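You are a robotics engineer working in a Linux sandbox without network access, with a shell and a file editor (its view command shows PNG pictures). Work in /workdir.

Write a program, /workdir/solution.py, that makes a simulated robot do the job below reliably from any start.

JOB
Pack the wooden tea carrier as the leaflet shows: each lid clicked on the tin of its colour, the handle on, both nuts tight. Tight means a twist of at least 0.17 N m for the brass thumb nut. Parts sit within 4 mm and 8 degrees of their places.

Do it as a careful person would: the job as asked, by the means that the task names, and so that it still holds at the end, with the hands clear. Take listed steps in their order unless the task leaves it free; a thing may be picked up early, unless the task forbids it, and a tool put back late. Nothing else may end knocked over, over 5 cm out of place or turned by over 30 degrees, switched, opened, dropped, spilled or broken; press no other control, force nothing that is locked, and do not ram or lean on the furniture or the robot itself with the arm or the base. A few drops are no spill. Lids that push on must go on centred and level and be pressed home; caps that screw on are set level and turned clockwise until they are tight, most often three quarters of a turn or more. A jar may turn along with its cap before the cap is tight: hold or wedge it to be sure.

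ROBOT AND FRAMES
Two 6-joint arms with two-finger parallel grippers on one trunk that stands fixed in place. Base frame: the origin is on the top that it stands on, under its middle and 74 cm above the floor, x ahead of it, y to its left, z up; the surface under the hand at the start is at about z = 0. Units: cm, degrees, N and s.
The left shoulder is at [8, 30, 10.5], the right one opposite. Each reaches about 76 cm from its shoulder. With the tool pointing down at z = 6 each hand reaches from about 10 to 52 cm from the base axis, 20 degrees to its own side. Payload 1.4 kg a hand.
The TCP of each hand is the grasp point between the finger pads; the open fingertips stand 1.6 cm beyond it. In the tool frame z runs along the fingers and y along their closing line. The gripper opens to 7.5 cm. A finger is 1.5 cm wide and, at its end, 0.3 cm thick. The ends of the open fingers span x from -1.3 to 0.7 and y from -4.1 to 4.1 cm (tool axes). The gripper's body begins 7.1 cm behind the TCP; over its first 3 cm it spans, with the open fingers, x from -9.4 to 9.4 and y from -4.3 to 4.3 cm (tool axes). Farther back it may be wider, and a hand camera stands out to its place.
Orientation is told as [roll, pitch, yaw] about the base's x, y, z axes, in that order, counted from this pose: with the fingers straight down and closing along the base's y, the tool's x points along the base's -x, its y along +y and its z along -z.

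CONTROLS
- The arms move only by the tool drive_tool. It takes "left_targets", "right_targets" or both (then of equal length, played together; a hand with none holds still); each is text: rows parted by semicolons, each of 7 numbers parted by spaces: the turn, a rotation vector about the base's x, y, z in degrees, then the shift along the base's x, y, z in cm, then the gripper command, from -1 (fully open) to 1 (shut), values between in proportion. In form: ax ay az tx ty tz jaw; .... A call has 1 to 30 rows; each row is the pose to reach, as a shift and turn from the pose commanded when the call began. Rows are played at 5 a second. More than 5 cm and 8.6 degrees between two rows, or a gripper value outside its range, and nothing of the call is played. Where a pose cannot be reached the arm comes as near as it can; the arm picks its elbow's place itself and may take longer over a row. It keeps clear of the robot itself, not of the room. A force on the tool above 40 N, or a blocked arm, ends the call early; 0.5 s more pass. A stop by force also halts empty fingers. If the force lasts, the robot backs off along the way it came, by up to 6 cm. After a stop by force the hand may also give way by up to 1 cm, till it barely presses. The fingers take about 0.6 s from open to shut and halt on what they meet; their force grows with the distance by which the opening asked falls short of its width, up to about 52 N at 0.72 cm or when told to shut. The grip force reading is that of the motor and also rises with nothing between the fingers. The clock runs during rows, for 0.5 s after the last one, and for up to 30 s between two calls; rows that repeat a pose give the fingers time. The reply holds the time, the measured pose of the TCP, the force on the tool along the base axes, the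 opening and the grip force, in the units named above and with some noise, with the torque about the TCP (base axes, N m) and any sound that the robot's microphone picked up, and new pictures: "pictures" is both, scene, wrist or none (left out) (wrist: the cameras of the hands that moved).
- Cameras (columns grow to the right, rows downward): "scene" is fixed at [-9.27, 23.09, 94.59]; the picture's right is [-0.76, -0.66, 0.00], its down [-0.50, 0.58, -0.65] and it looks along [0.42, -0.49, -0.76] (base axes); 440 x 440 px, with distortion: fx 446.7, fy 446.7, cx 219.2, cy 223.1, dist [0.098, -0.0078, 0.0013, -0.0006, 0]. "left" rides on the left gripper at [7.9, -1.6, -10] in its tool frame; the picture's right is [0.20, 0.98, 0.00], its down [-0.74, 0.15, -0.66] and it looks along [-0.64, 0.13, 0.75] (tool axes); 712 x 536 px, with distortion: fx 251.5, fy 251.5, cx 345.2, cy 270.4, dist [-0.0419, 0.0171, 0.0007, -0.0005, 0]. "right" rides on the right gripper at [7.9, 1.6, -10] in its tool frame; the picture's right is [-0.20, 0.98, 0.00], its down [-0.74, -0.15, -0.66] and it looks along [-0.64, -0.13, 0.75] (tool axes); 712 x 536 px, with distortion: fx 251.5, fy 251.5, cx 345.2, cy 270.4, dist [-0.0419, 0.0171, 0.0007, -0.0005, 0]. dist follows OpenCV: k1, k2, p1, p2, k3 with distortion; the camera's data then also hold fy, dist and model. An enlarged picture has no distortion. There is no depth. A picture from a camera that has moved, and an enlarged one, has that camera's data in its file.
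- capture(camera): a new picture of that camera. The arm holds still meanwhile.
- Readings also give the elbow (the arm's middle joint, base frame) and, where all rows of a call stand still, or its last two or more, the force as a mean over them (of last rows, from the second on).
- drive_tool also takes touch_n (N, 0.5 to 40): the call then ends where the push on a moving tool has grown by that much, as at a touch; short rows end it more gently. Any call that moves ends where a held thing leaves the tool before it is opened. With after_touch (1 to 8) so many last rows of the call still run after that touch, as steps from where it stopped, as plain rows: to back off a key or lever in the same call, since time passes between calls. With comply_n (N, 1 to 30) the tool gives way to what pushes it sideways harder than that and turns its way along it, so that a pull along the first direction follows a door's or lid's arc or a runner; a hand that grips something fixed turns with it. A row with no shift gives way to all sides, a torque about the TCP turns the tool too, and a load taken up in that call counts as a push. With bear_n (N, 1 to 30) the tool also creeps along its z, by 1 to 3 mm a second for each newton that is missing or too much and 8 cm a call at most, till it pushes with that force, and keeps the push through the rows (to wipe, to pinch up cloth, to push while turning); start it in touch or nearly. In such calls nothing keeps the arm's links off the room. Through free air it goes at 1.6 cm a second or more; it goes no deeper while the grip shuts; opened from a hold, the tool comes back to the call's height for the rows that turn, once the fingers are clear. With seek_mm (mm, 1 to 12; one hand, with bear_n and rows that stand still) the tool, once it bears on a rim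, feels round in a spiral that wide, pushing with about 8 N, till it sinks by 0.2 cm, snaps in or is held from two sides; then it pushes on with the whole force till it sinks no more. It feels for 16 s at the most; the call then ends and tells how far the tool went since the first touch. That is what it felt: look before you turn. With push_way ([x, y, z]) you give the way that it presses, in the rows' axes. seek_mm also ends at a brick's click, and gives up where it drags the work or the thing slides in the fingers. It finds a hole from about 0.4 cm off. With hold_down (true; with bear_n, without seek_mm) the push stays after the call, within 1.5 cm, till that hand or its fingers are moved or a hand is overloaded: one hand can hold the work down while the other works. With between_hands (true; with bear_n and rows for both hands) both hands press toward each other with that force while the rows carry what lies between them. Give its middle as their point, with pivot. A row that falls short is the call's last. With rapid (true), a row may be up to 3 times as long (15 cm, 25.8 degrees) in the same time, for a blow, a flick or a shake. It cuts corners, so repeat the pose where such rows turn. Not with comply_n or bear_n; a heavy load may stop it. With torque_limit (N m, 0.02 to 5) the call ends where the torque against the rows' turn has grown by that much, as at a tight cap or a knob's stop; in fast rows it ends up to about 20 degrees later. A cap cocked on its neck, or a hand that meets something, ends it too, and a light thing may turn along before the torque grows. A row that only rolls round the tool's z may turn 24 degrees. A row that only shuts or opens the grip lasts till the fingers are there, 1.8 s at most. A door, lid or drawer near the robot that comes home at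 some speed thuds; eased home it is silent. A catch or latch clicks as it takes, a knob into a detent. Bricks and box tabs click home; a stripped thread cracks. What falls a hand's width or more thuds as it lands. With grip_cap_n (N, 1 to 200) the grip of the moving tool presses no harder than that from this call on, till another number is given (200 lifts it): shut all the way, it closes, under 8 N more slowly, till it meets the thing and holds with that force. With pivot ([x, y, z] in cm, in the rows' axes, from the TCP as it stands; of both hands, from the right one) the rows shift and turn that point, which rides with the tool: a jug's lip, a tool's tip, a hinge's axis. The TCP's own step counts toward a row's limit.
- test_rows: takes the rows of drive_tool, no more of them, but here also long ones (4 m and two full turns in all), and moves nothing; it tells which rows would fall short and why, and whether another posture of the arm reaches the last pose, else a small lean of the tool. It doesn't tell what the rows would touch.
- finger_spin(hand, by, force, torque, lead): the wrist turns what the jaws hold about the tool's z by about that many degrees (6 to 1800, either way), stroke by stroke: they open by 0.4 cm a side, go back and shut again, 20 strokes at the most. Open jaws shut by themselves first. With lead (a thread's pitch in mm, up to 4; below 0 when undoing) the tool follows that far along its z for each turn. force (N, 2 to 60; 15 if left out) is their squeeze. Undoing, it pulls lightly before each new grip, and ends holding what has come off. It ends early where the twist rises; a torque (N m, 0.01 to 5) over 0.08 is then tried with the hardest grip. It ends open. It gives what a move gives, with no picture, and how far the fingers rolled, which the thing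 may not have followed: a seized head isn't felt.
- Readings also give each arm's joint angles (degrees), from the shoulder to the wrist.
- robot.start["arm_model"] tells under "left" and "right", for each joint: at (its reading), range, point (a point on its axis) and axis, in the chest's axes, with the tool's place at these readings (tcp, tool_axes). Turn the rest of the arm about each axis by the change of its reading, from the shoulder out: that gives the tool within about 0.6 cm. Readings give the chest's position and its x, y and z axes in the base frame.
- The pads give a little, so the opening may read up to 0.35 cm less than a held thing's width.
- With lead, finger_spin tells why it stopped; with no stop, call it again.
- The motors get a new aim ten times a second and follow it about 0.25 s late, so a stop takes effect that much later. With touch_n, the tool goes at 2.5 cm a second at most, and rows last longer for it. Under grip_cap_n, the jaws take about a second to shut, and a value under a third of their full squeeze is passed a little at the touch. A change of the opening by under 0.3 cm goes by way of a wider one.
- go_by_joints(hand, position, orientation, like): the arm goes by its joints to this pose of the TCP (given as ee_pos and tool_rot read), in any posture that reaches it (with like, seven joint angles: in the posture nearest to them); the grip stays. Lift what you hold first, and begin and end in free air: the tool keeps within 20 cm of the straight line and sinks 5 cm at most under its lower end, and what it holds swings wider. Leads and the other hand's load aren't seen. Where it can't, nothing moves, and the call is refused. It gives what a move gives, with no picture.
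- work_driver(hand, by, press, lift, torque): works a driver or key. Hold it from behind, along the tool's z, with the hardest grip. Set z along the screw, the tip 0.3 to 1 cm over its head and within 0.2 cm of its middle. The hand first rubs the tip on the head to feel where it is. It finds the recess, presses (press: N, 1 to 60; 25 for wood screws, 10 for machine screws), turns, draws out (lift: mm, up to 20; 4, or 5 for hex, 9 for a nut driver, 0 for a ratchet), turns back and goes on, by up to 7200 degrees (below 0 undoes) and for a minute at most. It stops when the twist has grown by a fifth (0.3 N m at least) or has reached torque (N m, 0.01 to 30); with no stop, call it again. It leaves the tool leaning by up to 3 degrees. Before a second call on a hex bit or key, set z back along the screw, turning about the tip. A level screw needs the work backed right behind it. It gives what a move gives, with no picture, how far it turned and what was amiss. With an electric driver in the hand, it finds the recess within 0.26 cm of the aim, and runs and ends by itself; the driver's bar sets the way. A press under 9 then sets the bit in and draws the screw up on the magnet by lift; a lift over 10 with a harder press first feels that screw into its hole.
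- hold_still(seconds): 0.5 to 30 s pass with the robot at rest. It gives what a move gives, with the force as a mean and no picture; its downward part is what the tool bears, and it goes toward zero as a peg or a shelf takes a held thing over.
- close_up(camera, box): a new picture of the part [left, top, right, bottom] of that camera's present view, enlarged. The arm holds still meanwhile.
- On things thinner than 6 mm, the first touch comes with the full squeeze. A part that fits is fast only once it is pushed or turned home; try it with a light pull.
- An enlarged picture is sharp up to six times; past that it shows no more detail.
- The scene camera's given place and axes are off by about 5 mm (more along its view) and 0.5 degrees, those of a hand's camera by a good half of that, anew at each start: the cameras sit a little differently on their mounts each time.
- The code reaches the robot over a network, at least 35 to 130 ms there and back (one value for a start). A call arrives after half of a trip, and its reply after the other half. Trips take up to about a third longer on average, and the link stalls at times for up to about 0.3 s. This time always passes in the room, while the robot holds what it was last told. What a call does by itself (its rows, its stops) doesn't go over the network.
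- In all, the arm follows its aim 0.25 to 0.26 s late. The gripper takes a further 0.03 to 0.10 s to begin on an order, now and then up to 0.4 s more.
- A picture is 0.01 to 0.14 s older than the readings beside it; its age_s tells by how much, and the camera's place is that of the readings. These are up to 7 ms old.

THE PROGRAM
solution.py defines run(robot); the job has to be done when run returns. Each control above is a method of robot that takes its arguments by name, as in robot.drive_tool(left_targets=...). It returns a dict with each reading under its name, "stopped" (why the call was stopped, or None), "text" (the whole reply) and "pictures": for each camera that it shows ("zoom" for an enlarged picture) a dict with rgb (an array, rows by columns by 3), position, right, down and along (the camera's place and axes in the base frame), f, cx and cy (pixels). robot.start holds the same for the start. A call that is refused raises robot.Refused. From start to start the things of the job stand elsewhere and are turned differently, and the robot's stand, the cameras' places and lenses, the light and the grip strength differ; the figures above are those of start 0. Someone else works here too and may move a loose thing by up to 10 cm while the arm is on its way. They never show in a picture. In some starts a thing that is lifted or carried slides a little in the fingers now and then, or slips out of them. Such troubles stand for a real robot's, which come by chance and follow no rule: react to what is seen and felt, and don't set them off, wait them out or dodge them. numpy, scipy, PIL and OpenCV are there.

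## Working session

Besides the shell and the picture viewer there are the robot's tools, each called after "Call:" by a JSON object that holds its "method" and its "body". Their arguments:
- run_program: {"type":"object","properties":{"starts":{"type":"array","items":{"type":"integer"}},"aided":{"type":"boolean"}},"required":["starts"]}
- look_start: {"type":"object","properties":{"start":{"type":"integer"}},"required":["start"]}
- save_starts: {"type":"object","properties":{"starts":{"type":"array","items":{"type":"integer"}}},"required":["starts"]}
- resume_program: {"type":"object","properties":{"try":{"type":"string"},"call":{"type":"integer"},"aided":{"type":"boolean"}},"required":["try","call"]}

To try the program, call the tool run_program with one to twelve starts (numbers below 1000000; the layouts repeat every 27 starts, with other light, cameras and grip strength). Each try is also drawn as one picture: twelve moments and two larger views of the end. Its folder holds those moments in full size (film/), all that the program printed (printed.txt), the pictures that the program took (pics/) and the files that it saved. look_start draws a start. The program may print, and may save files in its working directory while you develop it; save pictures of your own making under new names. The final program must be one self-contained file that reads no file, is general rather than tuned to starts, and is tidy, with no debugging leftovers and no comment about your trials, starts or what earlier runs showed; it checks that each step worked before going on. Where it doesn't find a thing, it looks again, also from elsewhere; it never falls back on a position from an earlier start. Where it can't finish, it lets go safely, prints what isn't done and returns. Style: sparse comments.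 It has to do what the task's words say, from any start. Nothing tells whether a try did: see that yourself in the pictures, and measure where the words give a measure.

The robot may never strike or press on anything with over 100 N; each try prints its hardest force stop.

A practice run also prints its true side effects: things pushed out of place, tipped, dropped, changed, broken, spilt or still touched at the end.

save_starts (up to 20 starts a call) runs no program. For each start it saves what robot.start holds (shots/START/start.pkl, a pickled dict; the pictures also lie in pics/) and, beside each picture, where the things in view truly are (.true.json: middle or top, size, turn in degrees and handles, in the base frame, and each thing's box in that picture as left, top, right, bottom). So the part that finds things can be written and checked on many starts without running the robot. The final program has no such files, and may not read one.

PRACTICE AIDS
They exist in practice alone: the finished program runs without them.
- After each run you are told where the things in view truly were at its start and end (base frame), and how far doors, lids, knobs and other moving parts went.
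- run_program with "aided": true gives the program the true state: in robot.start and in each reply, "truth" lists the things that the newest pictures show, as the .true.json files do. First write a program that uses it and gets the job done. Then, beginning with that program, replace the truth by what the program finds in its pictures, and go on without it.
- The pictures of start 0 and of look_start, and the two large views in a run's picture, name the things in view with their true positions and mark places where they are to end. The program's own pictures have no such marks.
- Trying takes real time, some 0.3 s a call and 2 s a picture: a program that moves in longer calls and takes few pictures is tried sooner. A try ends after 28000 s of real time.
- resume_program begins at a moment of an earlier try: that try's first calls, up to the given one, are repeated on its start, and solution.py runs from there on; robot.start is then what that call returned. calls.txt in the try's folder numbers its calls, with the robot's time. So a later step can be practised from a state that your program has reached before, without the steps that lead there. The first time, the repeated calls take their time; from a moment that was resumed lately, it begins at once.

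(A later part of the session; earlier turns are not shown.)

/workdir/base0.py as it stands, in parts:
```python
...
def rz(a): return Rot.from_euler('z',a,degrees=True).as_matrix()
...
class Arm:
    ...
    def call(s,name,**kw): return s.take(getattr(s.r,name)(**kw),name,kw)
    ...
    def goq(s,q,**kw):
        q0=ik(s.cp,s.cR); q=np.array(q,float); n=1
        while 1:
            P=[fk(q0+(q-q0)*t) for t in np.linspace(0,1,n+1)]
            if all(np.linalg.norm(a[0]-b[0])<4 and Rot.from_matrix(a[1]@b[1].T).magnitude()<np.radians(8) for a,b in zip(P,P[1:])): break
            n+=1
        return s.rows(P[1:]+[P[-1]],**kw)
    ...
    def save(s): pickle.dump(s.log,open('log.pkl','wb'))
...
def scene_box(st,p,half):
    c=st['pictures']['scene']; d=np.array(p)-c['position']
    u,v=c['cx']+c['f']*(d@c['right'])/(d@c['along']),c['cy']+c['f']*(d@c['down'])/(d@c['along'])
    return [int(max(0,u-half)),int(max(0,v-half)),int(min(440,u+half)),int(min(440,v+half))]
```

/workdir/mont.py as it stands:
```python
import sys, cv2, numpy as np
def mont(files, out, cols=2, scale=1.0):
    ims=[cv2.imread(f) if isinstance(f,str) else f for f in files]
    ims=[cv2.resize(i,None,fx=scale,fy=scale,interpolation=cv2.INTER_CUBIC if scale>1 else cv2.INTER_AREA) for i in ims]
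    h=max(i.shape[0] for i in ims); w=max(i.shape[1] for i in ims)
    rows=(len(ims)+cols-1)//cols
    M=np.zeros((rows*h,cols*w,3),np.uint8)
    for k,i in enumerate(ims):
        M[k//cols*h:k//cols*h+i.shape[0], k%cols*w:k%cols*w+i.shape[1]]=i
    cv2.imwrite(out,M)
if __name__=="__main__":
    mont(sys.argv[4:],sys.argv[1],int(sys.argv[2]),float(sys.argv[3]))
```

```bash
cd /workdir && ls runs runs/004*; cat runs/004*/printed.txt | head -85 | cut -c1-220; ls runs/004*/pics | head -100 | grep png | tr '\n' ' '
```

```text
runs:
001_start0
004_start2

runs/004_start2:
calls.txt
film
film.png
log.pkl
pics
printed.txt
solution.py
[ 15.85 -53.98  13.09] [ 15.86 -53.97  13.14]
{'position': array([  8.08, -52.24,  23.24]), 'right': array([ 0.21,  0.98, -0.01]), 'down': array([ 0.74, -0.15,  0.66]), 'along': array([ 0.64, -0.14, -0.76]), 'f': 251.5, 'cx': 345.2, 'cy': 270.4, 'fy': 251.5, 'dist':
[-55, 0, 88, 80, 90, -55] [ 19.3  -55.81  19.5 ] [-0.27 -0.15 -0.22 -0.46 -0.17  0.73 -0.52  0.17 -0.5 ] [-0.1, 0.1, -0.4] [-0.04, -0.01, -0.02] 1.2
[-20, -15, 100, 80, 90, 0] [ 25.94 -37.24  19.83] [ 0.19 -0.05  0.07  0.04  0.45 -0.48  0.04 -0.04 -0.15] [1.4, -1.1, 1.3] [0.01, 0.01, 0.03] 3.2
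[0, -25, 110, 82, 90, 0] [ 21.92 -30.12  18.2 ] [ 0.07 -0.12  0.06 -0.41  0.11 -0.21 -0.   -0.14 -0.6 ] [0.5, -0.3, 1.2] [0.04, -0.01, 0.0] 4.6
[0, -10, 95, 84, 90, 0] [ 27.56 -30.    20.16] [-0.01  0.   -0.02 -0.14 -0.21  0.22 -0.22 -0.27 -0.33] [-2.4, -1.1, -3.7] [0.01, 0.01, 0.04] 5.7
[20, -10, 95, 84, 90, -20] [ 27.13 -24.06  20.2 ] [ 0.11 -0.11 -0.03 -0.35  0.14 -0.03 -0.08 -0.03 -0.21] [-0.3, 1.1, -0.7] [0.01, 0.01, -0.04] 7.5
[-20, -10, 95, 84, 90, 20] [ 27.02 -36.04  20.23] [-0.    0.01 -0.    0.23  0.11 -0.1   0.12  0.29  0.09] [1.4, -0.3, -0.1] [-0.01, -0.03, 0.02] 10.3
[-25, 0, 88, 85, 90, -90] [ 30.54 -46.29  19.89] [-0.07  0.04 -0.01 -0.04 -0.16  0.16 -0.01 -0.09  0.07] [-1.4, 1.3, -2.3] [0.01, -0.01, 0.0] 13.9
[-25, 0, 88, 85, 110, -90] [ 27.98 -50.96  22.24] [-0.06  0.16 -0.15  0.21 -0.16  0.46 -0.02 -0.04  0.17] [-0.2, -0.6, 0.2] [0.07, 0.01, -0.01] 15.2
[-25, 0, 88, 85, 70, -90] [ 33.09 -40.93  19.49] [-0.09  0.03  0.09  0.   -0.38  0.2  -0.07  0.04  0.02] [-0.3, -0.4, -0.3] [-0.02, -0.04, -0.01] 17.2
[0, 0, 80, 85, 90, -90] [ 37.25 -34.32  23.75] [-0.06  0.08 -0.1   0.14 -0.35  0.63 -0.38 -0.02 -0.06] [-2.3, 0.0, -3.3] [-0.02, -0.05, -0.02] 18.8
[0, 0, 70, 85, 50, -90] [ 38.62 -22.81  30.14] [-0.06 -0.13  0.04 -0.18  0.18 -0.44  0.61  0.09 -0.33] [-1.9, 0.2, -2.6] [-0.04, -0.01, -0.02] 20.8
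[0, 0, 70, 85, 130, -90] [ 36.3  -44.13  35.16] [ 0.01 -0.07 -0.07 -0.2  -0.14  0.29 -0.39 -0.21 -0.05] [-0.6, -0.5, -1.2] [0.01, -0.03, 0.0] 23.8
[0, 0, 70, 85, 90, 0] [ 35.12 -30.12  27.32] [-0.02 -0.12  0.04 -0.07  0.23 -0.4   0.37  0.27 -0.07] [1.0, 0.6, 2.4] [0.0, 0.01, -0.01] 27.2
[25, 0, 88, 85, 90, 90] [ 30.59 -13.71  19.92] [-0.02 -0.04  0.02 -0.07 -0.03 -0.02  0.05 -0.03 -0.27] [3.0, 0.7, 2.0] [0.03, 0.07, 0.04] 30.0
[25, 0, 88, 85, 110, 90] [ 33.2  -19.01  19.5 ] [ 0.02  0.03  0.1  -0.12  0.15 -0.4   0.24 -0.26 -0.12] [-0.4, 0.3, -0.6] [0.01, -0.03, 0.0] 31.4
[25, 0, 88, 85, 70, 90] [28.06 -8.85 22.3 ] [ 0.02  0.03 -0.09  0.08  0.08  0.1  -0.1   0.07  0.17] [1.0, -0.6, 1.5] [-0.03, 0.02, 0.0] 33.4
[0, 0, 80, 85, 90, 90] [ 37.14 -25.62  23.72] [-0.17 -0.02 -0.13 -0.1  -0.29  0.59 -0.09 -0.12 -0.07] [1.5, -0.4, 2.4] [0.01, 0.03, 0.0] 35.2
[0, 0, 70, 85, 50, 110] [ 37.83 -16.27  35.58] [ 0.11 -0.13 -0.13 -0.22  0.28 -0.12  0.18  0.06 -0.39] [-3.7, 1.7, -4.1] [-0.06, -0.01, -0.04] 37.1
[0, 0, 70, 85, 130, 110] [ 40.04 -37.37  30.9 ] [ 0.07  0.15  0.01  0.13  0.15 -0.27  0.14 -0.29  0.11] [2.0, 0.7, 3.6] [0.04, 0.08, 0.06] 40.1
[20, 25, 60, 85, 90, 110] [ 44.63 -11.56  19.18] [-0.08 -0.05  0.04  0.04 -0.07 -0.05  0.2   0.17 -0.11] [-3.0, -0.7, -1.2] [0.02, -0.06, 0.04] 42.5
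[0, 25, 60, 85, 90, 110] [ 48.69 -25.68  19.24] [-0.01  0.19  0.1   0.38 -0.03 -0.22  0.14  0.32  0.33] [-2.3, -0.9, -1.3] [-0.01, -0.05, -0.02] 44.1
[0, 25, 60, 85, 90, 0] [ 42.86 -29.96  18.02] [-0.02  0.04 -0.09  0.14 -0.14  0.43 -0.28  0.24  0.24] [1.2, 0.4, 1.4] [0.0, 0.02, 0.01] 47.7
[0, 25, 60, 85, 90, -110] [ 48.71 -34.23  19.13] [ 0.01 -0.1  -0.01 -0.13  0.07 -0.1   0.03 -0.   -0.01] [-5.2, -0.4, -3.1] [-0.03, -0.04, -0.04] 51.4
[-20, 25, 60, 85, 90, -110] [ 44.7  -48.47  19.19] [-0.01  0.02  0.05  0.07  0.01 -0.12  0.09  0.12  0.18] [2.6, -0.8, 1.2] [0.01, 0.01, 0.04] 52.9
[-20, 0, 92, 86, 90, -20] [ 27.51 -39.54  17.88] [ 0.03 -0.12 -0.   -0.17  0.21 -0.2   0.05  0.03 -0.36] [-1.2, -0.2, -1.2] [0.01, -0.01, 0.02] 56.1
[0, 0, 92, 86, 90, 0] [ 29.03 -29.91  17.84] [-0.11  0.09 -0.03  0.16 -0.07  0.17  0.1  -0.1  -0.04] [2.7, 0.4, 0.9] [-0.04, 0.01, 0.03] 57.7
[0, -10, 102, 86, 90, 0] [ 24.67 -29.99  17.5 ] [ 0.12  0.01  0.03  0.01  0.26 -0.28  0.02  0.    0.11] [2.7, 1.4, 1.2] [0.0, -0.01, -0.03] 58.9
[0, 0, 92, 86, 90, 0] [ 29.02 -30.02  17.99] [-0.12 -0.02  0.12 -0.06 -0.02 -0.22  0.44  0.    0.04] [-1.5, -0.2, -0.5] [0.0, 0.03, -0.01] 60.3
[0, 10, 82, 86, 90, 0] [ 33.52 -30.    17.49] [-0.2   0.    0.02  0.   -0.08  0.1   0.37  0.    0.  ] [-1.7, -0.7, -0.6] [0.03, 0.02, 0.0] 61.5
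[0, 0, 92, 86, 90, 0] [ 29.2  -29.99  17.74] [ 0.06  0.01 -0.13  0.02  0.26  0.08 -0.14  0.    0.02] [-1.4, 0.2, 0.5] [0.01, 0.0, -0.01] 62.6
time_s: 62.6
left_ee_pos: [39.89, 29.81, 11.34]
left_tool_rot: [-0.2, -0.3, 0.1]
left_force: [-0.2, 0.2, 1.0]
left_wrist_torque: [0.03, -0.01, 0.01]
left_grip_width: 7.52
left_grip_force: 0.0
left_joint angles: [0.2, 24.5, 0.0, 77.2, 77.9, 89.8, 0.3]
left_elbow: [19.38, 29.89, 34.57]
right_ee_pos: [29.2, -29.99, 17.74]
right_tool_rot: [0.0, -1.8, 0.0]
right_force: [-1.4, 0.2, 0.5]
right_wrist_torque: [0.01, 0.0, -0.01]
right_grip_width: 7.5
right_grip_force: 0.1
right_joint angles: [0.0, 0.2, 0.0, 92.1, 85.9, 90.0, 0.0]
right_elbow: [8.06, -30.0, 36.99]
right joints allow a turn about the tool's z of: [120.0, -120.0]
chest position: [-0.02, -0.0, 10.5]
chest axes: [[1.0, 0.0, 0.0], [0.0, 1.0, 0.0], [0.0, 0.0, 1.0]]
-0.3 4.91 0.1
0.3 2.59 0.0
1 0.0 45.3
(0.1, 0, 0) [ 29.22 -30.04  17.85] [-0.02 -0.04 -0.02 -0.04 -0.13  0.17 -0.14  0.1   0.06] [-2.1, 0.0, -1.1]
(0.1, 0, 0) [ 29.3  -29.99  17.85] [-0.04  0.01 -0.02  0.08 -0.18  0.22 -0.14  0.1   0.08] [-1.5, -0.6, -1.7]
(0.1, 0, 0) [ 29.36 -29.97  17.87] [-0.08  0.03 -0.    0.14 -0.25  0.25 -0.09  0.1   0.04] [-1.0, -0.6, -1.3]
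(0.1, 0, 0) [ 29.47 -30.    17.86] [-0.07  0.   -0.01  0.06 -0.15  0.18 -0.03  0.1   0.06] [-2.0, 0.0, -1.3]
(0.1, 0, 0) [ 29.57 -30.02  17.85] [-0.07 -0.02 -0.02  0.02 -0.15  0.21 -0.05  0.1   0.02] [-3.3, -0.3, -1.2]
(0.1, 0, 0) [ 29.64 -30.05  17.83] [-0.1  -0.05 -0.04 -0.04 -0.23  0.33 -0.1   0.1  -0.04] [-4.4, 0.4, -1.9]
(-0.1, 0, 0) [ 29.61 -30.04  17.83] [-0.03 -0.04 -0.04 -0.02 -0.08  0.18 -0.1   0.1  -0.02] [0.8, 0.2, 0.9]
(-0.1, 0, 0) [ 29.56 -30.04  17.91] [ 0.02 -0.04  0.04 -0.04  0.07 -0.16  0.09  0.1   0.06] [0.9, 0.6, 0.6]
(-0.1, 0, 0) [ 29.41 -30.    17.87] [-0.03  0.   -0.    0.06 -0.06  0.06 -0.01  0.1   0.06] [1.9, 1.0, 0.1]
(-0.1, 0, 0) [ 29.33 -30.04  17.86] [-0.01 -0.04 -0.01 -0.02 -0.02  0.05 -0.03  0.1  -0.02] [1.4, 0.4, 1.6]
(-0.1, 0, 0) [ 29.23 -30.03  17.84] [-0.01 -0.03 -0.03 -0.02 -0.03  0.1  -0.08  0.1   0.08] [0.9, -0.3, 2.4]
(-0.1, 0, 0) [ 29.08 -30.    17.85] [-0.06  0.   -0.02  0.06 -0.13  0.18 -0.05  0.1   0.06] [2.3, -0.3, 0.9]
(0, 0.1, 0) [ 29.06 -29.9   17.86] [-0.08  0.   -0.01  0.08 -0.17  0.2  -0.03  0.1  -0.02] [0.9, 0.1, 0.1]
(0, 0.1, 0) [ 29.09 -29.8   17.85] [-0.05 -0.   -0.02  0.01 -0.11  0.16 -0.05 -0.   -0.09] [-0.3, -0.2, -1.4]
(0, 0.1, 0) [ 29.09 -29.8   17.86] [-0.05 -0.1  -0.01 -0.2  -0.11  0.14 -0.03 -0.01 -0.3 ] [-1.0, -0.6, -1.2]
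(0, 0.1, 0) [ 29.09 -29.62  17.86] [-0.05 -0.02 -0.01 -0.03 -0.11  0.13 -0.03 -0.   -0.13] [-2.9, -0.4, -2.4]
(0, 0.1, 0) [ 29.09 -29.52  17.88] [-0.05 -0.02  0.01 -0.03 -0.1   0.08  0.02 -0.   -0.13] [-2.0, -1.7, -2.0]
(0, 0.1, 0) [ 29.12 -29.42  17.85] [-0.02 -0.02 -0.02 -0.03 -0.13  0.17 -0.14 -0.   -0.13] [0.8, -0.8, 1.4]
(0, -0.1, 0) [ 29.12 -29.43  17.85] [-0.02  0.07 -0.02  0.16 -0.13  0.17 -0.14  0.    0.06] [-0.7, 0.3, -1.0]
(0, -0.1, 0) [ 29.06 -29.52  17.86] [-0.08  0.08 -0.01  0.16 -0.26  0.27 -0.11  0.01  0.26] [3.1, -0.6, 2.3]
(0, -0.1, 0) [ 29.12 -29.62  17.85] [-0.02  0.08 -0.02  0.14 -0.13  0.17 -0.14  0.01  0.34] [-1.8, 0.6, -1.9]
(0, -0.1, 0) [ 29.08 -29.76  17.87] [-0.06  0.04 -0.    0.06 -0.21  0.2  -0.09  0.01  0.26] [1.5, -0.3, 1.5]
(0, -0.1, 0) [ 29.11 -29.81  17.87] [-0.03  0.09 -0.    0.18 -0.14  0.14 -0.09  0.01  0.28] [-1.1, 0.1, -1.0]
(0, -0.1, 0) [ 29.13 -30.    17.87] [-0.01  0.   -0.    0.05 -0.1   0.09 -0.09  0.11  0.15] [0.1, 0.4, 0.2]
(0, 0, -0.1) [ 29.11 -29.97  17.79] [-0.03  0.03  0.02  0.11 -0.14  0.08 -0.04  0.11  0.21] [0.9, 0.4, 0.7]
(0, 0, -0.1) [ 29.07 -30.03  17.68] [-0.07 -0.03  0.01 -0.02 -0.14  0.12  0.02  0.1   0.08] [1.4, 0.1, 0.6]
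(0, 0, -0.1) [ 29.03 -30.    17.59] [-0.11  0.    0.02  0.06 -0.13  0.11  0.13  0.1   0.06] [0.8, -0.4, 0.8]
(0, 0, -0.1) [ 29.08 -29.96  17.5 ] [-0.06  0.04  0.03  0.15 -0.02 -0.03  0.15  0.1   0.15] [1.7, -1.3, 1.2]
(0, 0, -0.1) [ 29.07 -30.05  17.35] [-0.07 -0.05 -0.02 -0.04 -0.15  0.2  -0.05  0.1  -0.04] [1.5, -0.6, 1.3]
(0, 0, -0.1) [ 29.14 -29.98  17.31] [ 0.    0.02  0.04  0.12 -0.06 -0.04  0.    0.1   0.02] [0.4, -0.1, 0.6]
000_left.png 000_right.png 000_scene.png 001_right.png 002_right.png 003_right.png 004_right.png 006_right.png 007_right.png 008_right.png 010_right.png 011_right.png 012_right.png 013_right.png 015_right.png 016_right.png 018_right.png 019_right.png 020_right.png 022_right.png 023_right.png 024_right.png 026_right.png 027_right.png 028_right.png 030_right.png 031_right.png 033_right.png 034_right.png 035_right.png 037_right.png 038_right.png 039_right.png 042_zoom.png 044_zoom.png 046_zoom.png 049_zoom.png 051_zoom.png 053_zoom.png 056_right.png 057_right.png 058_right.png 
```

```bash
cd /workdir && P=runs/004_start2/pics; python3 mont.py v/a.png 3 0.7 $(for i in 003 004 008 010 013 015 016 024 026 027 030 031; do echo $P/${i}_right.png; done); python3 mont.py v/b.png 3 1.15 $P/04[246]_zoom.png $P/049_zoom.png $P/05[13]_zoom.png; python3 -c "
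import pickle
L=pickle.load(open('runs/004_start2/log.pkl','rb'))
print([(e['time_s'],e['left_ee_pos'][2]) for e in L if 'left_ee_pos' in e][::5])
print(L[42])
"
```

```text
[(0.0, 11.32), (7.5, 11.33), (18.8, 11.33), (31.4, 11.34), (42.5, 11.34), (56.1, 11.34), (62.6, 11.34), (75.0, 11.34), (84.4, 11.34), (89.0, 11.34), (92.7, 11.34), (96.6, 11.34), (100.3, 11.34), (104.2, 11.34), (108.0, 11.34), (111.7, 11.34), (115.5, 11.34)]
{'stopped': None, 'text': '2.94 times; it has an f, cx and cy of its own', '2.94 times; it has an f, cx and cy of its own': '', 'truth': [{'name': 'wooden tea carrier', 'centre': [29.0, -30.5, 6.5], 'size': [31.6, 14.8, 12.9], 'yaw': -90.0, 'tilt': 0, 'foot_top_z': [0.0, 12.9]}, {'name': 'tea glass', 'centre': [47.3, -27.5, 3.8], 'size': [4.7, 4.7, 7.7], 'yaw': -167.0, 'tilt': 0, 'foot_top_z': [0.0, 7.7]}, {'name': 'tea glass', 'centre': [58.3, -26.2, 3.8], 'size': [4.7, 4.7, 7.7], 'yaw': -85.0, 'tilt': 0, 'foot_top_z': [0.0, 7.7]}, {'name': 'tea glass', 'centre': [46.7, -37.5, 3.8], 'size': [4.7, 4.7, 7.7], 'yaw': -101.0, 'tilt': 0, 'foot_top_z': [0.0, 7.7]}, {'name': 'tea glass', 'centre': [42.9, -19.5, 3.8], 'size': [4.7, 4.7, 7.7], 'yaw': 81.0, 'tilt': 0, 'foot_top_z': [0.0, 7.7]}, {'name': 'tea glass', 'centre': [54.5, -43.5, 3.8], 'size': [4.7, 4.7, 7.7], 'yaw': 37.0, 'tilt': 0, 'foot_top_z': [0.0, 7.7]}, {'name': 'tea glass', 'centre': [55.4, -12.3, 3.8], 'size': [4.7, 4.7, 7.7], 'yaw': 80.0, 'tilt': 0, 'foot_top_z': [0.0, 7.7]}, {'name': 'red tin', 'centre': [36.2, -70.0, 2.9], 'size': [4.7, 4.7, 5.8], 'yaw': -135.0, 'tilt': 0, 'foot_top_z': [0.0, 5.8]}, {'name': 'blue tin', 'centre': [14.2, -47.4, 2.9], 'size': [4.7, 4.7, 5.8], 'yaw': -105.0, 'tilt': 0, 'foot_top_z': [0.0, 5.8]}, {'name': 'green tin', 'centre': [24.7, -51.3, 2.9], 'size':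 [4.7, 4.7, 5.8], 'yaw': 35.0, 'tilt': 0, 'foot_top_z': [0.0, 5.8]}, {'name': 'yellow tin', 'centre': [33.0, -51.8, 2.9], 'size': [4.7, 4.7, 5.8], 'yaw': -9.0, 'tilt': 0, 'foot_top_z': [0.0, 5.8]}, {'name': 'tea infuser', 'centre': [56.5, -35.5, 3.9], 'size': [2.5, 2.5, 7.8], 'yaw': 162.0, 'tilt': 0, 'foot_top_z': [0.0, 7.8]}, {'name': 'wooden handle bar', 'centre': [18.7, -11.0, 0.7], 'size': [21.6, 2.4, 1.3], 'yaw': 179.0, 'tilt': 0, 'foot_top_z': [0.0, 1.3]}, {'name': 'red lid', 'centre': [42.4, -52.8, 0.6], 'size': [5.2, 5.2, 1.2], 'yaw': -9.0, 'tilt': 0, 'foot_top_z': [0.0, 1.2]}, {'name': 'blue lid', 'centre': [49.8, -69.7, 0.6], 'size': [5.2, 5.2, 1.2], 'yaw': -30.0, 'tilt': 0, 'foot_top_z': [0.0, 1.2]}, {'name': 'yellow lid', 'centre': [59.4, -55.5, 0.6], 'size': [5.2, 5.2, 1.2], 'yaw': 96.0, 'tilt': 0, 'foot_top_z': [0.0, 1.2]}], 'pictures': {'zoom': {'position': array([  5.11,  34.01, 101.31]), 'right': array([-0.9551, -0.2964,  0.    ]), 'down': array([-0.2336,  0.7529, -0.6153]), 'along': array([ 0.1824, -0.5877, -0.7883]), 'f': 1308.5, 'cx': 441.7, 'cy': 173.7, 'age_s': 0.057}}, 'call': 42, 'name': 'close_up', 'kw': {'camera': 'scene', 'box': [68, 164, 218, 314]}, 'cmd': (array([ 35.48374077, -11.85150589,  19.50855677]), array([[-9.33022881e-04,  9.97999126e-01,  6.32208354e-02],
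       [ 9.99564924e-01, -9.33022881e-04,  2.94803597e-02],
       [ 2.94803597e-02,  6.32208354e-02, -9.97564050e-01]]))}
```

View /workdir/v/a.png

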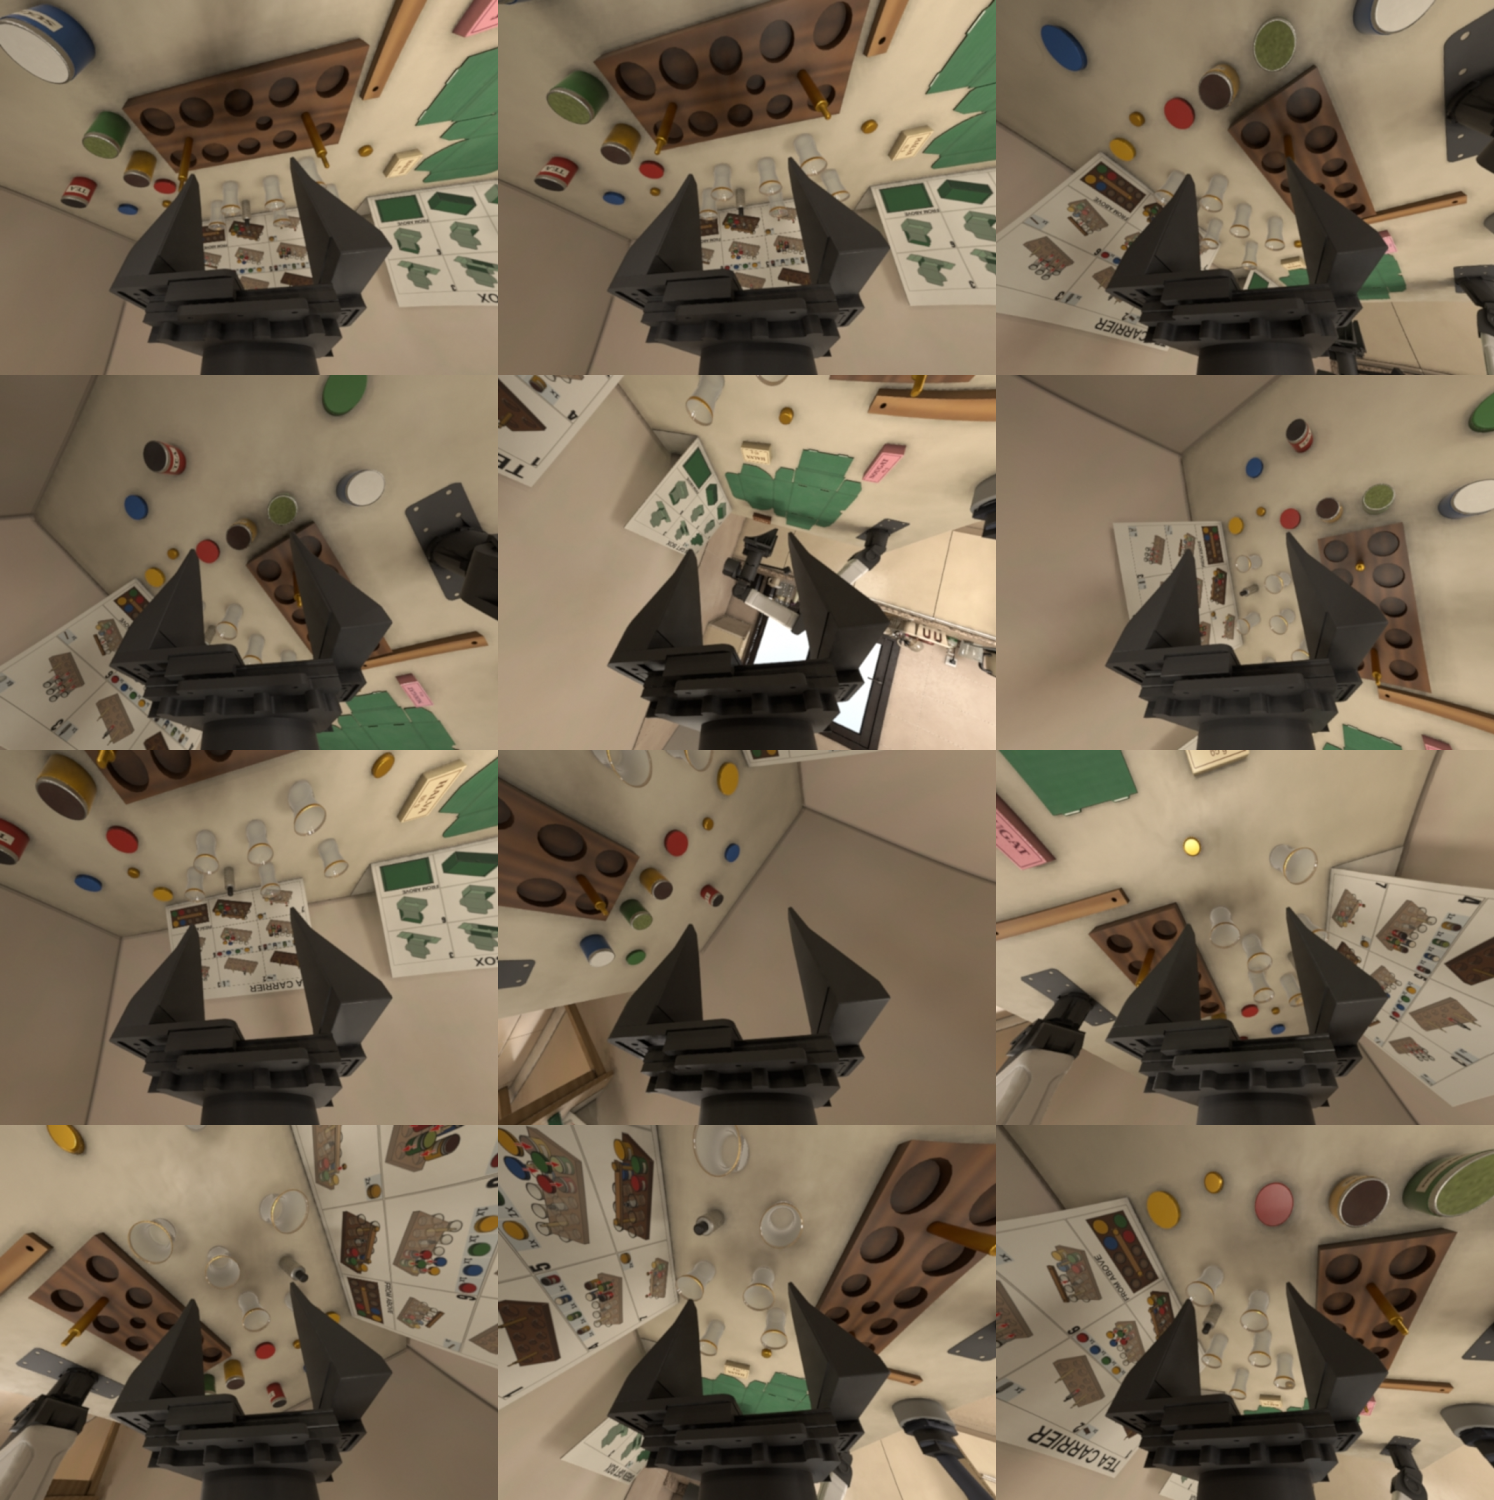

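View /workdir/v/b.png

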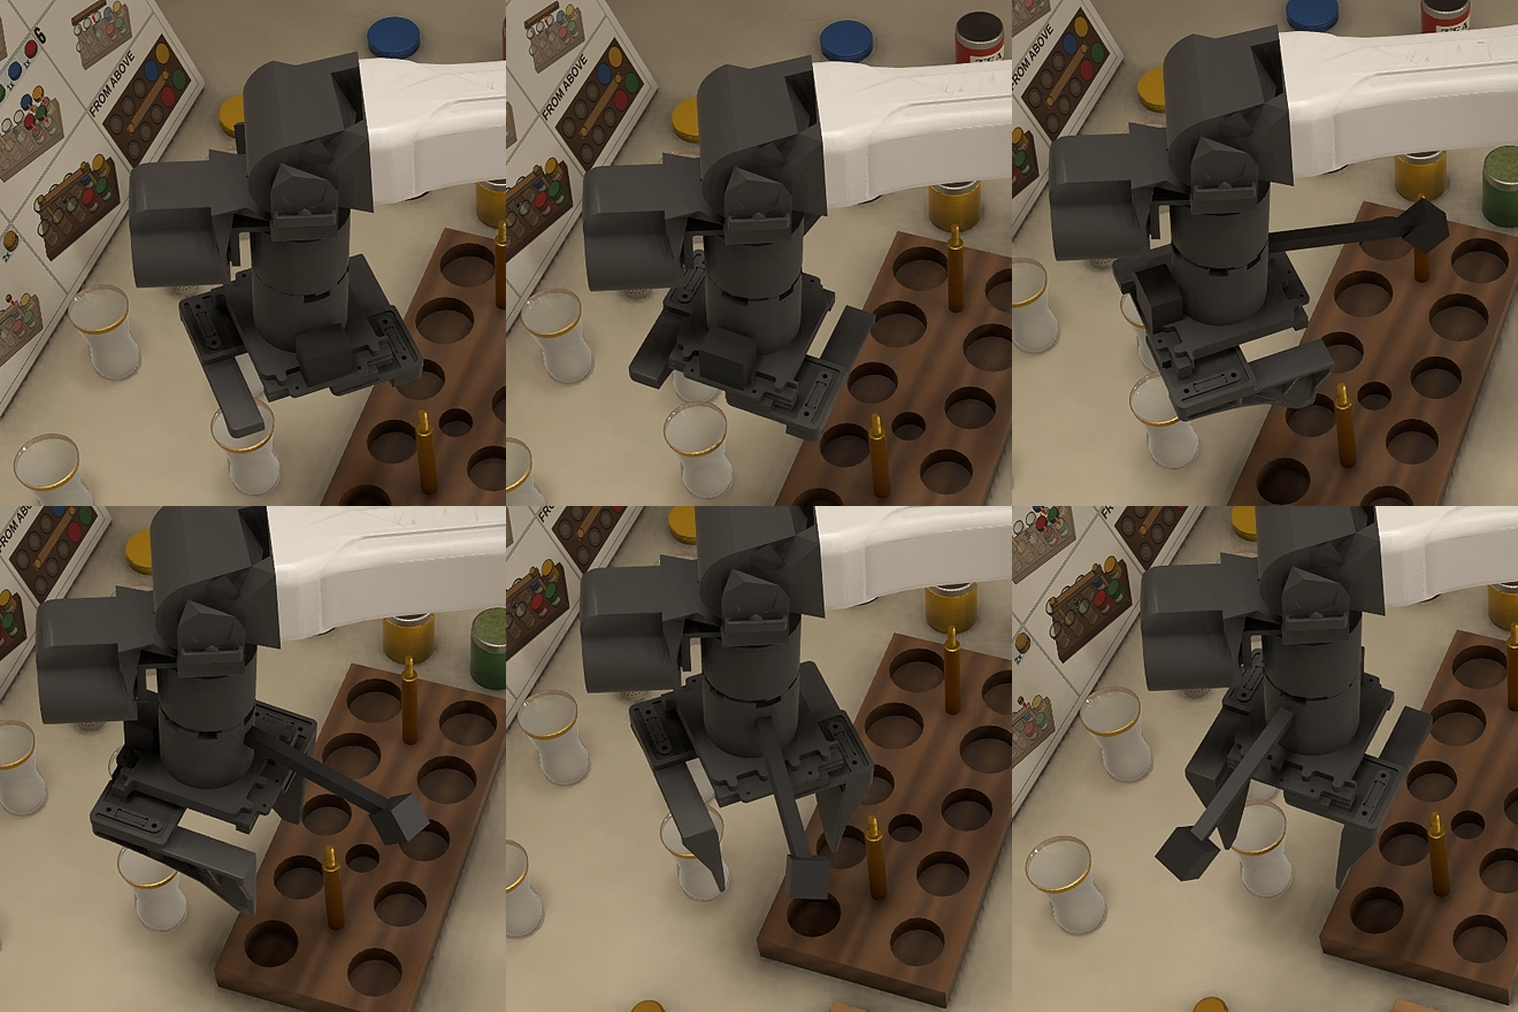

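```bash
cd /workdir && cat base0.py > solution.py; cat >> solution.py <<'EOF'
def run(robot):
    a=Arm(robot)
    try:
        st=robot.start
        a.goq([-55,0,88,80,90,-55])
        T=st['truth']
        for t in T:
            if t['name'] in ('red lid','blue lid','red tin'): continue
            if 'carrier' in t['name']:
                for dy in (-10,0,10): a.call('close_up',camera='scene',box=scene_box(st,np.array(t['centre'])+[0,dy,-1],37))
                a.call('close_up',camera='scene',box=scene_box(st,np.array(t['centre'])+[0,0,-4],85))
            elif 'bar' in t['name']: a.call('close_up',camera='scene',box=scene_box(st,np.array(t['centre']),45))
        a.goq([20,-10,100,88,90,0],pictures='wrist')
        for box in ([200,0,556,268],[400,60,712,295],[0,30,356,298],[250,160,450,310],[150,180,550,480]):
            a.call('close_up',camera='right',box=box)
        # side views of the gripper
        for q in ([45,0,70,20,90,0],[45,0,70,20,90,90],[45,0,70,20,90,-90],[-35,10,60,20,90,0],[-35,10,60,20,90,90],[-35,10,60,20,90,-90]):
            a.goq(q)
            a.call('close_up',camera='scene',box=scene_box(st,a.p-5*a.R[:,2],62))
        a.goq([0,0,92,86,90,0])
        for q in ([20,25,62,85,90,110],[10,25,62,85,90,-110],[-25,25,62,85,90,0],[-35,10,82,88,90,0],[35,10,82,88,90,0]):
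            a.goq(q,pictures='wrist')
            a.call('close_up',camera='right',box=[178,20,534,288])
    finally:
        a.save()
EOF
```

```text
(no output)
```

Call:
{"method": "run_program", "body": {"starts": [0], "aided": true}}

```text
start 0: the program ran to its end; ended at 54 s after 35 calls; force stops 0; side effects: none; picture: runs/005_start0/film.png
truly, at the start (base frame, cm): wooden tea carrier middle [24.1, -17.6, 6.5], turned -80.0 degrees; tea glass middle [38.8, -13.7, 3.8], turned 112.0 degrees; tea glass middle [43.0, -44.1, 3.8], turned 52.0 degrees; tea glass middle [49.3, -15.2, 3.8], turned 141.0 degrees; tea glass middle [58.2, -3.4, 3.8], turned -168.0 degrees; tea glass middle [56.0, -35.2, 3.8], turned -30.0 degrees; tea glass middle [50.9, -22.6, 3.8], turned 91.0 degrees; red tin middle [4.6, -48.9, 2.9], turned 157.0 degrees; blue tin middle [34.2, -41.1, 2.9], turned -118.0 degrees; green tin middle [43.0, -55.1, 2.9], turned 9.0 degrees; yellow tin middle [26.1, -40.0, 2.9], turned -103.0 degrees; tea infuser middle [58.7, -42.4, 3.9], turned -76.0 degrees; wooden handle bar middle [49.8, 3.0, 0.7], turned 179.0 degrees; red lid middle [39.7, -62.8, 0.6], turned 103.0 degrees; blue lid middle [26.8, -48.7, 0.6], turned -91.0 degrees; green lid middle [51.5, -50.6, 0.6], turned 109.0 degrees
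truly, at the end (base frame, cm): wooden tea carrier middle [24.1, -17.6, 6.5], turned -80.0 degrees; tea glass middle [38.8, -13.7, 3.8], turned 112.0 degrees; tea glass middle [43.0, -44.1, 3.8], turned 52.0 degrees; tea glass middle [49.3, -15.2, 3.8], turned 141.0 degrees; tea glass middle [58.2, -3.4, 3.8], turned -168.0 degrees; tea glass middle [56.0, -35.2, 3.8], turned -30.0 degrees; tea glass middle [50.9, -22.6, 3.8], turned 91.0 degrees; red tin middle [4.6, -48.9, 2.9], turned 157.0 degrees; blue tin middle [34.2, -41.1, 2.9], turned -118.0 degrees; yellow tin middle [26.1, -40.0, 2.9], turned -103.0 degrees; tea infuser middle [58.7, -42.4, 3.9], turned -76.0 degrees; wooden handle bar middle [49.8, 3.0, 0.7], turned 179.0 degrees; blue lid middle [26.8, -48.7, 0.6], turned -91.0 degrees; green lid middle [51.5, -50.6, 0.6], turned 109.0 degrees; yellow lid middle [42.2, -31.0, 0.6], turned -133.0 degrees; brass thumb nut middle [40.2, -3.3, 0.7], turned -11.0 degrees
```

```bash
cd /workdir; R=$(ls -d runs/* | tail -1); echo $R; cat $R/printed.txt; ls $R/pics | grep png | tr '\n' ' '
```

```text
runs/005_start0
000_left.png 000_right.png 000_scene.png 002_zoom.png 003_zoom.png 004_zoom.png 005_zoom.png 006_zoom.png 007_right.png 008_zoom.png 009_zoom.png 010_zoom.png 011_zoom.png 013_zoom.png 015_zoom.png 018_zoom.png 021_zoom.png 023_zoom.png 026_zoom.png 029_zoom.png 031_right.png 033_zoom.png 034_right.png 036_zoom.png 037_right.png 038_zoom.png 039_right.png 041_zoom.png 042_right.png 043_zoom.png 
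```

```bash
cd /workdir && P=runs/005_start0/pics; python3 mont.py v/a.png 2 1.0 $P/008_zoom.png $P/009_zoom.png $P/010_zoom.png $P/011_zoom.png $P/033_zoom.png $P/038_zoom.png; python3 mont.py v/b.png 3 1.15 $P/015_zoom.png $P/018_zoom.png $P/02[1369]_zoom.png; cat $P/008_zoom.json
```

```text
{"position": [14.89, -24.92, 28.05], "right": [-0.1432, 0.9896, 0.0131], "down": [0.7196, 0.0951, 0.6878], "along": [0.6794, 0.1079, -0.7258], "f": 490.1, "cx": 289.5, "cy": 542.7, "age_s": 0.019}
```

View /workdir/v/a.png

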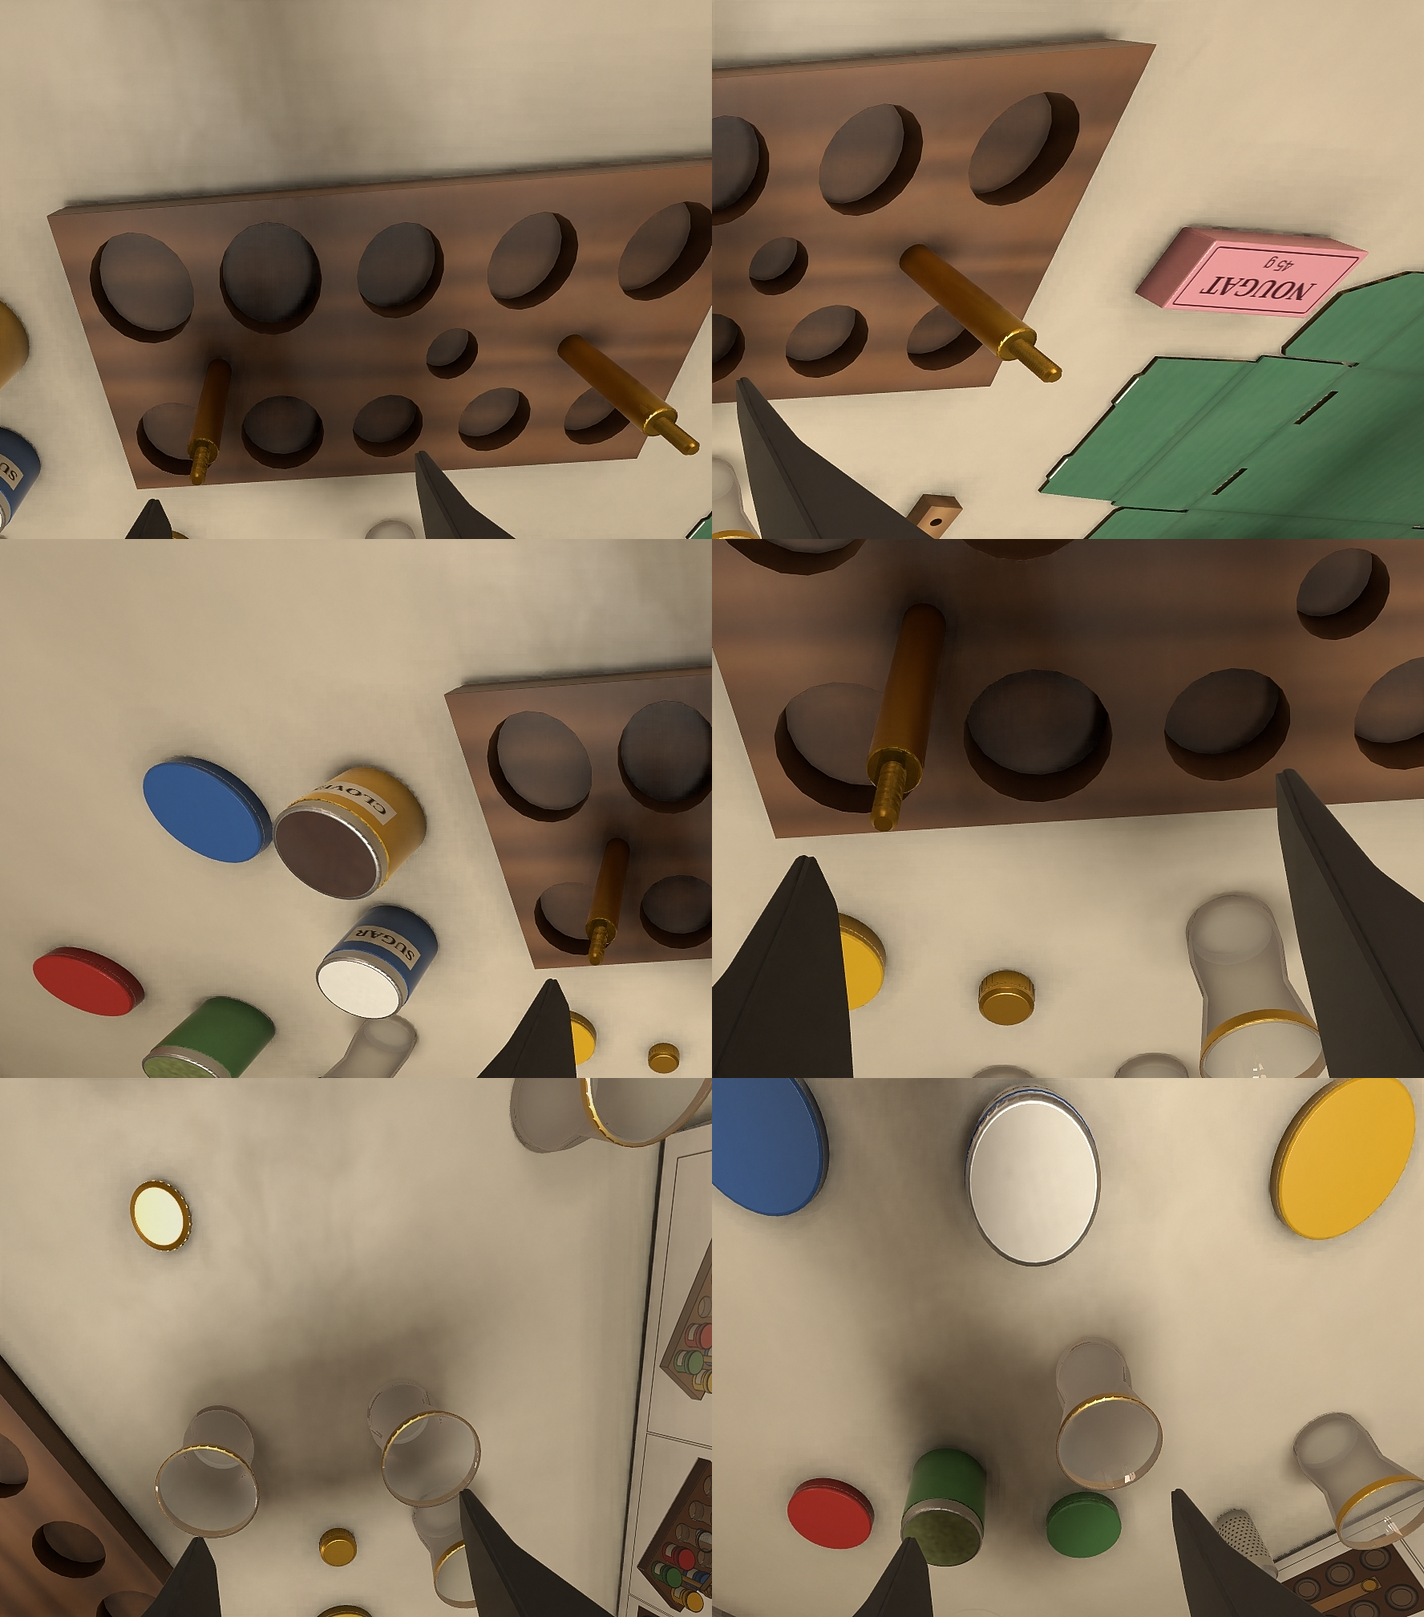

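View /workdir/v/b.png

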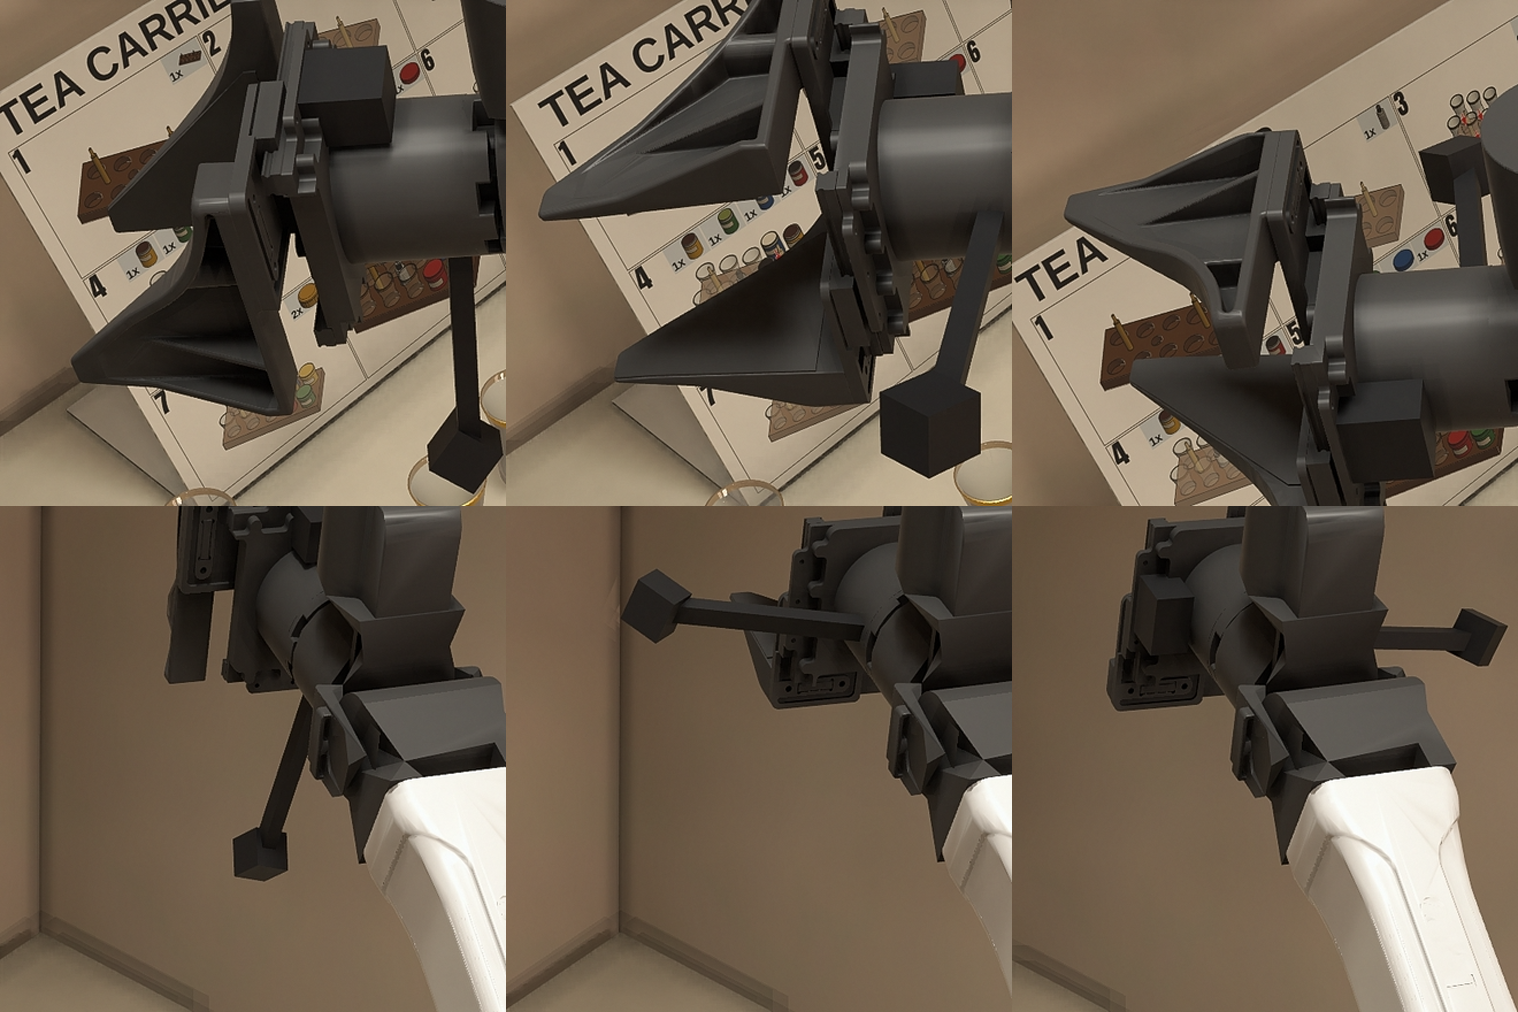

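```bash
cd /workdir && cat > vis0.py <<'EOF'
import json, numpy as np, cv2, pickle
from scipy.spatial.transform import Rotation as Rot
from scipy.ndimage import map_coordinates
from scipy.optimize import least_squares
from base0 import *
np.set_printoptions(precision=3,suppress=True,linewidth=170)
class Pic:
    def __init__(s,path):
        d=json.load(open(path+'.json')); s.d=d
        s.bgr=cv2.imread(path+'.png'); s.f=d['f']; s.c=np.array([d['cx'],d['cy']]); s.k=d.get('dist',[0]*5)
        R=np.array([d['right'],d['down'],d['along']]).T; u,_,v=np.linalg.svd(R); s.R=u@v; s.p=np.array(d['position'])
        s.g=np.log(cv2.GaussianBlur(s.bgr.astype(np.float32),(0,0),0.8)+12)
    def proj(s,P,R=None,p=None):
        X=(P-(s.p if p is None else p))@(s.R if R is None else R)
        z=np.maximum(X[...,2],1e-2); x,y=X[...,0]/z,X[...,1]/z; r2=np.minimum(x*x+y*y,4); k=s.k
        g=1+k[0]*r2+k[1]*r2*r2
        return np.stack([x*g+2*k[2]*x*y+k[3]*(r2+2*x*x),y*g+k[2]*(r2+2*y*y)+2*k[3]*x*y],-1)*s.f+s.c
    def samp(s,uv,im=None):
        uv=uv.astype(np.float32); sh=uv.shape[:-1]; uv=uv.reshape(-1,sh[-1],2)
        return cv2.remap(s.g if im is None else im,uv[...,0],uv[...,1],cv2.INTER_LINEAR,borderMode=cv2.BORDER_REPLICATE).reshape(*sh,-1)
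    def ray(s,uv):
        K=np.array([[s.f,0,s.c[0]],[0,s.f,s.c[1]],[0,0,1]]); x=cv2.undistortPoints(np.array(uv,float).reshape(-1,1,2),K,np.array(s.k,float)).reshape(-1,2)
        return np.c_[x,np.ones(len(x))]@s.R.T
def circ(c,r,n,a0=0,a1=360):
    a=np.radians(np.linspace(a0,a1,n,endpoint=False)); return np.c_[c[0]+r*np.cos(a),c[1]+r*np.sin(a),np.full(n,c[2])]
EOF
cat > t1.py <<'EOF'
from vis0 import *
P=Pic('runs/005_start0/pics/005_zoom')
u,v=np.meshgrid(np.arange(-18,18,0.025),np.arange(10,-10,-0.025))
W=np.stack([u,v,np.full_like(u,1.8)],-1)@rz(-80).T+[24.1,-17.6,0]
im=P.samp(P.proj(W),P.bgr).copy()
im=cv2.convertScaleAbs(im,alpha=1.6)
for x in range(-18,18,2): cv2.line(im,(int((x+18)*40),0),(int((x+18)*40),800),(0,255,0) if x==0 else (90,90,90),1)
for y in range(-10,10,2): cv2.line(im,(0,int((y+10)*40)),(1440,int((y+10)*40)),(0,255,0) if y==0 else (90,90,90),1)
cv2.imwrite('v/a.png',im)
EOF
python3 t1.py; P=runs/005_start0/pics; python3 mont.py v/b.png 2 1.5 $P/00[2346]_zoom.png
```

```text
(no output)
```

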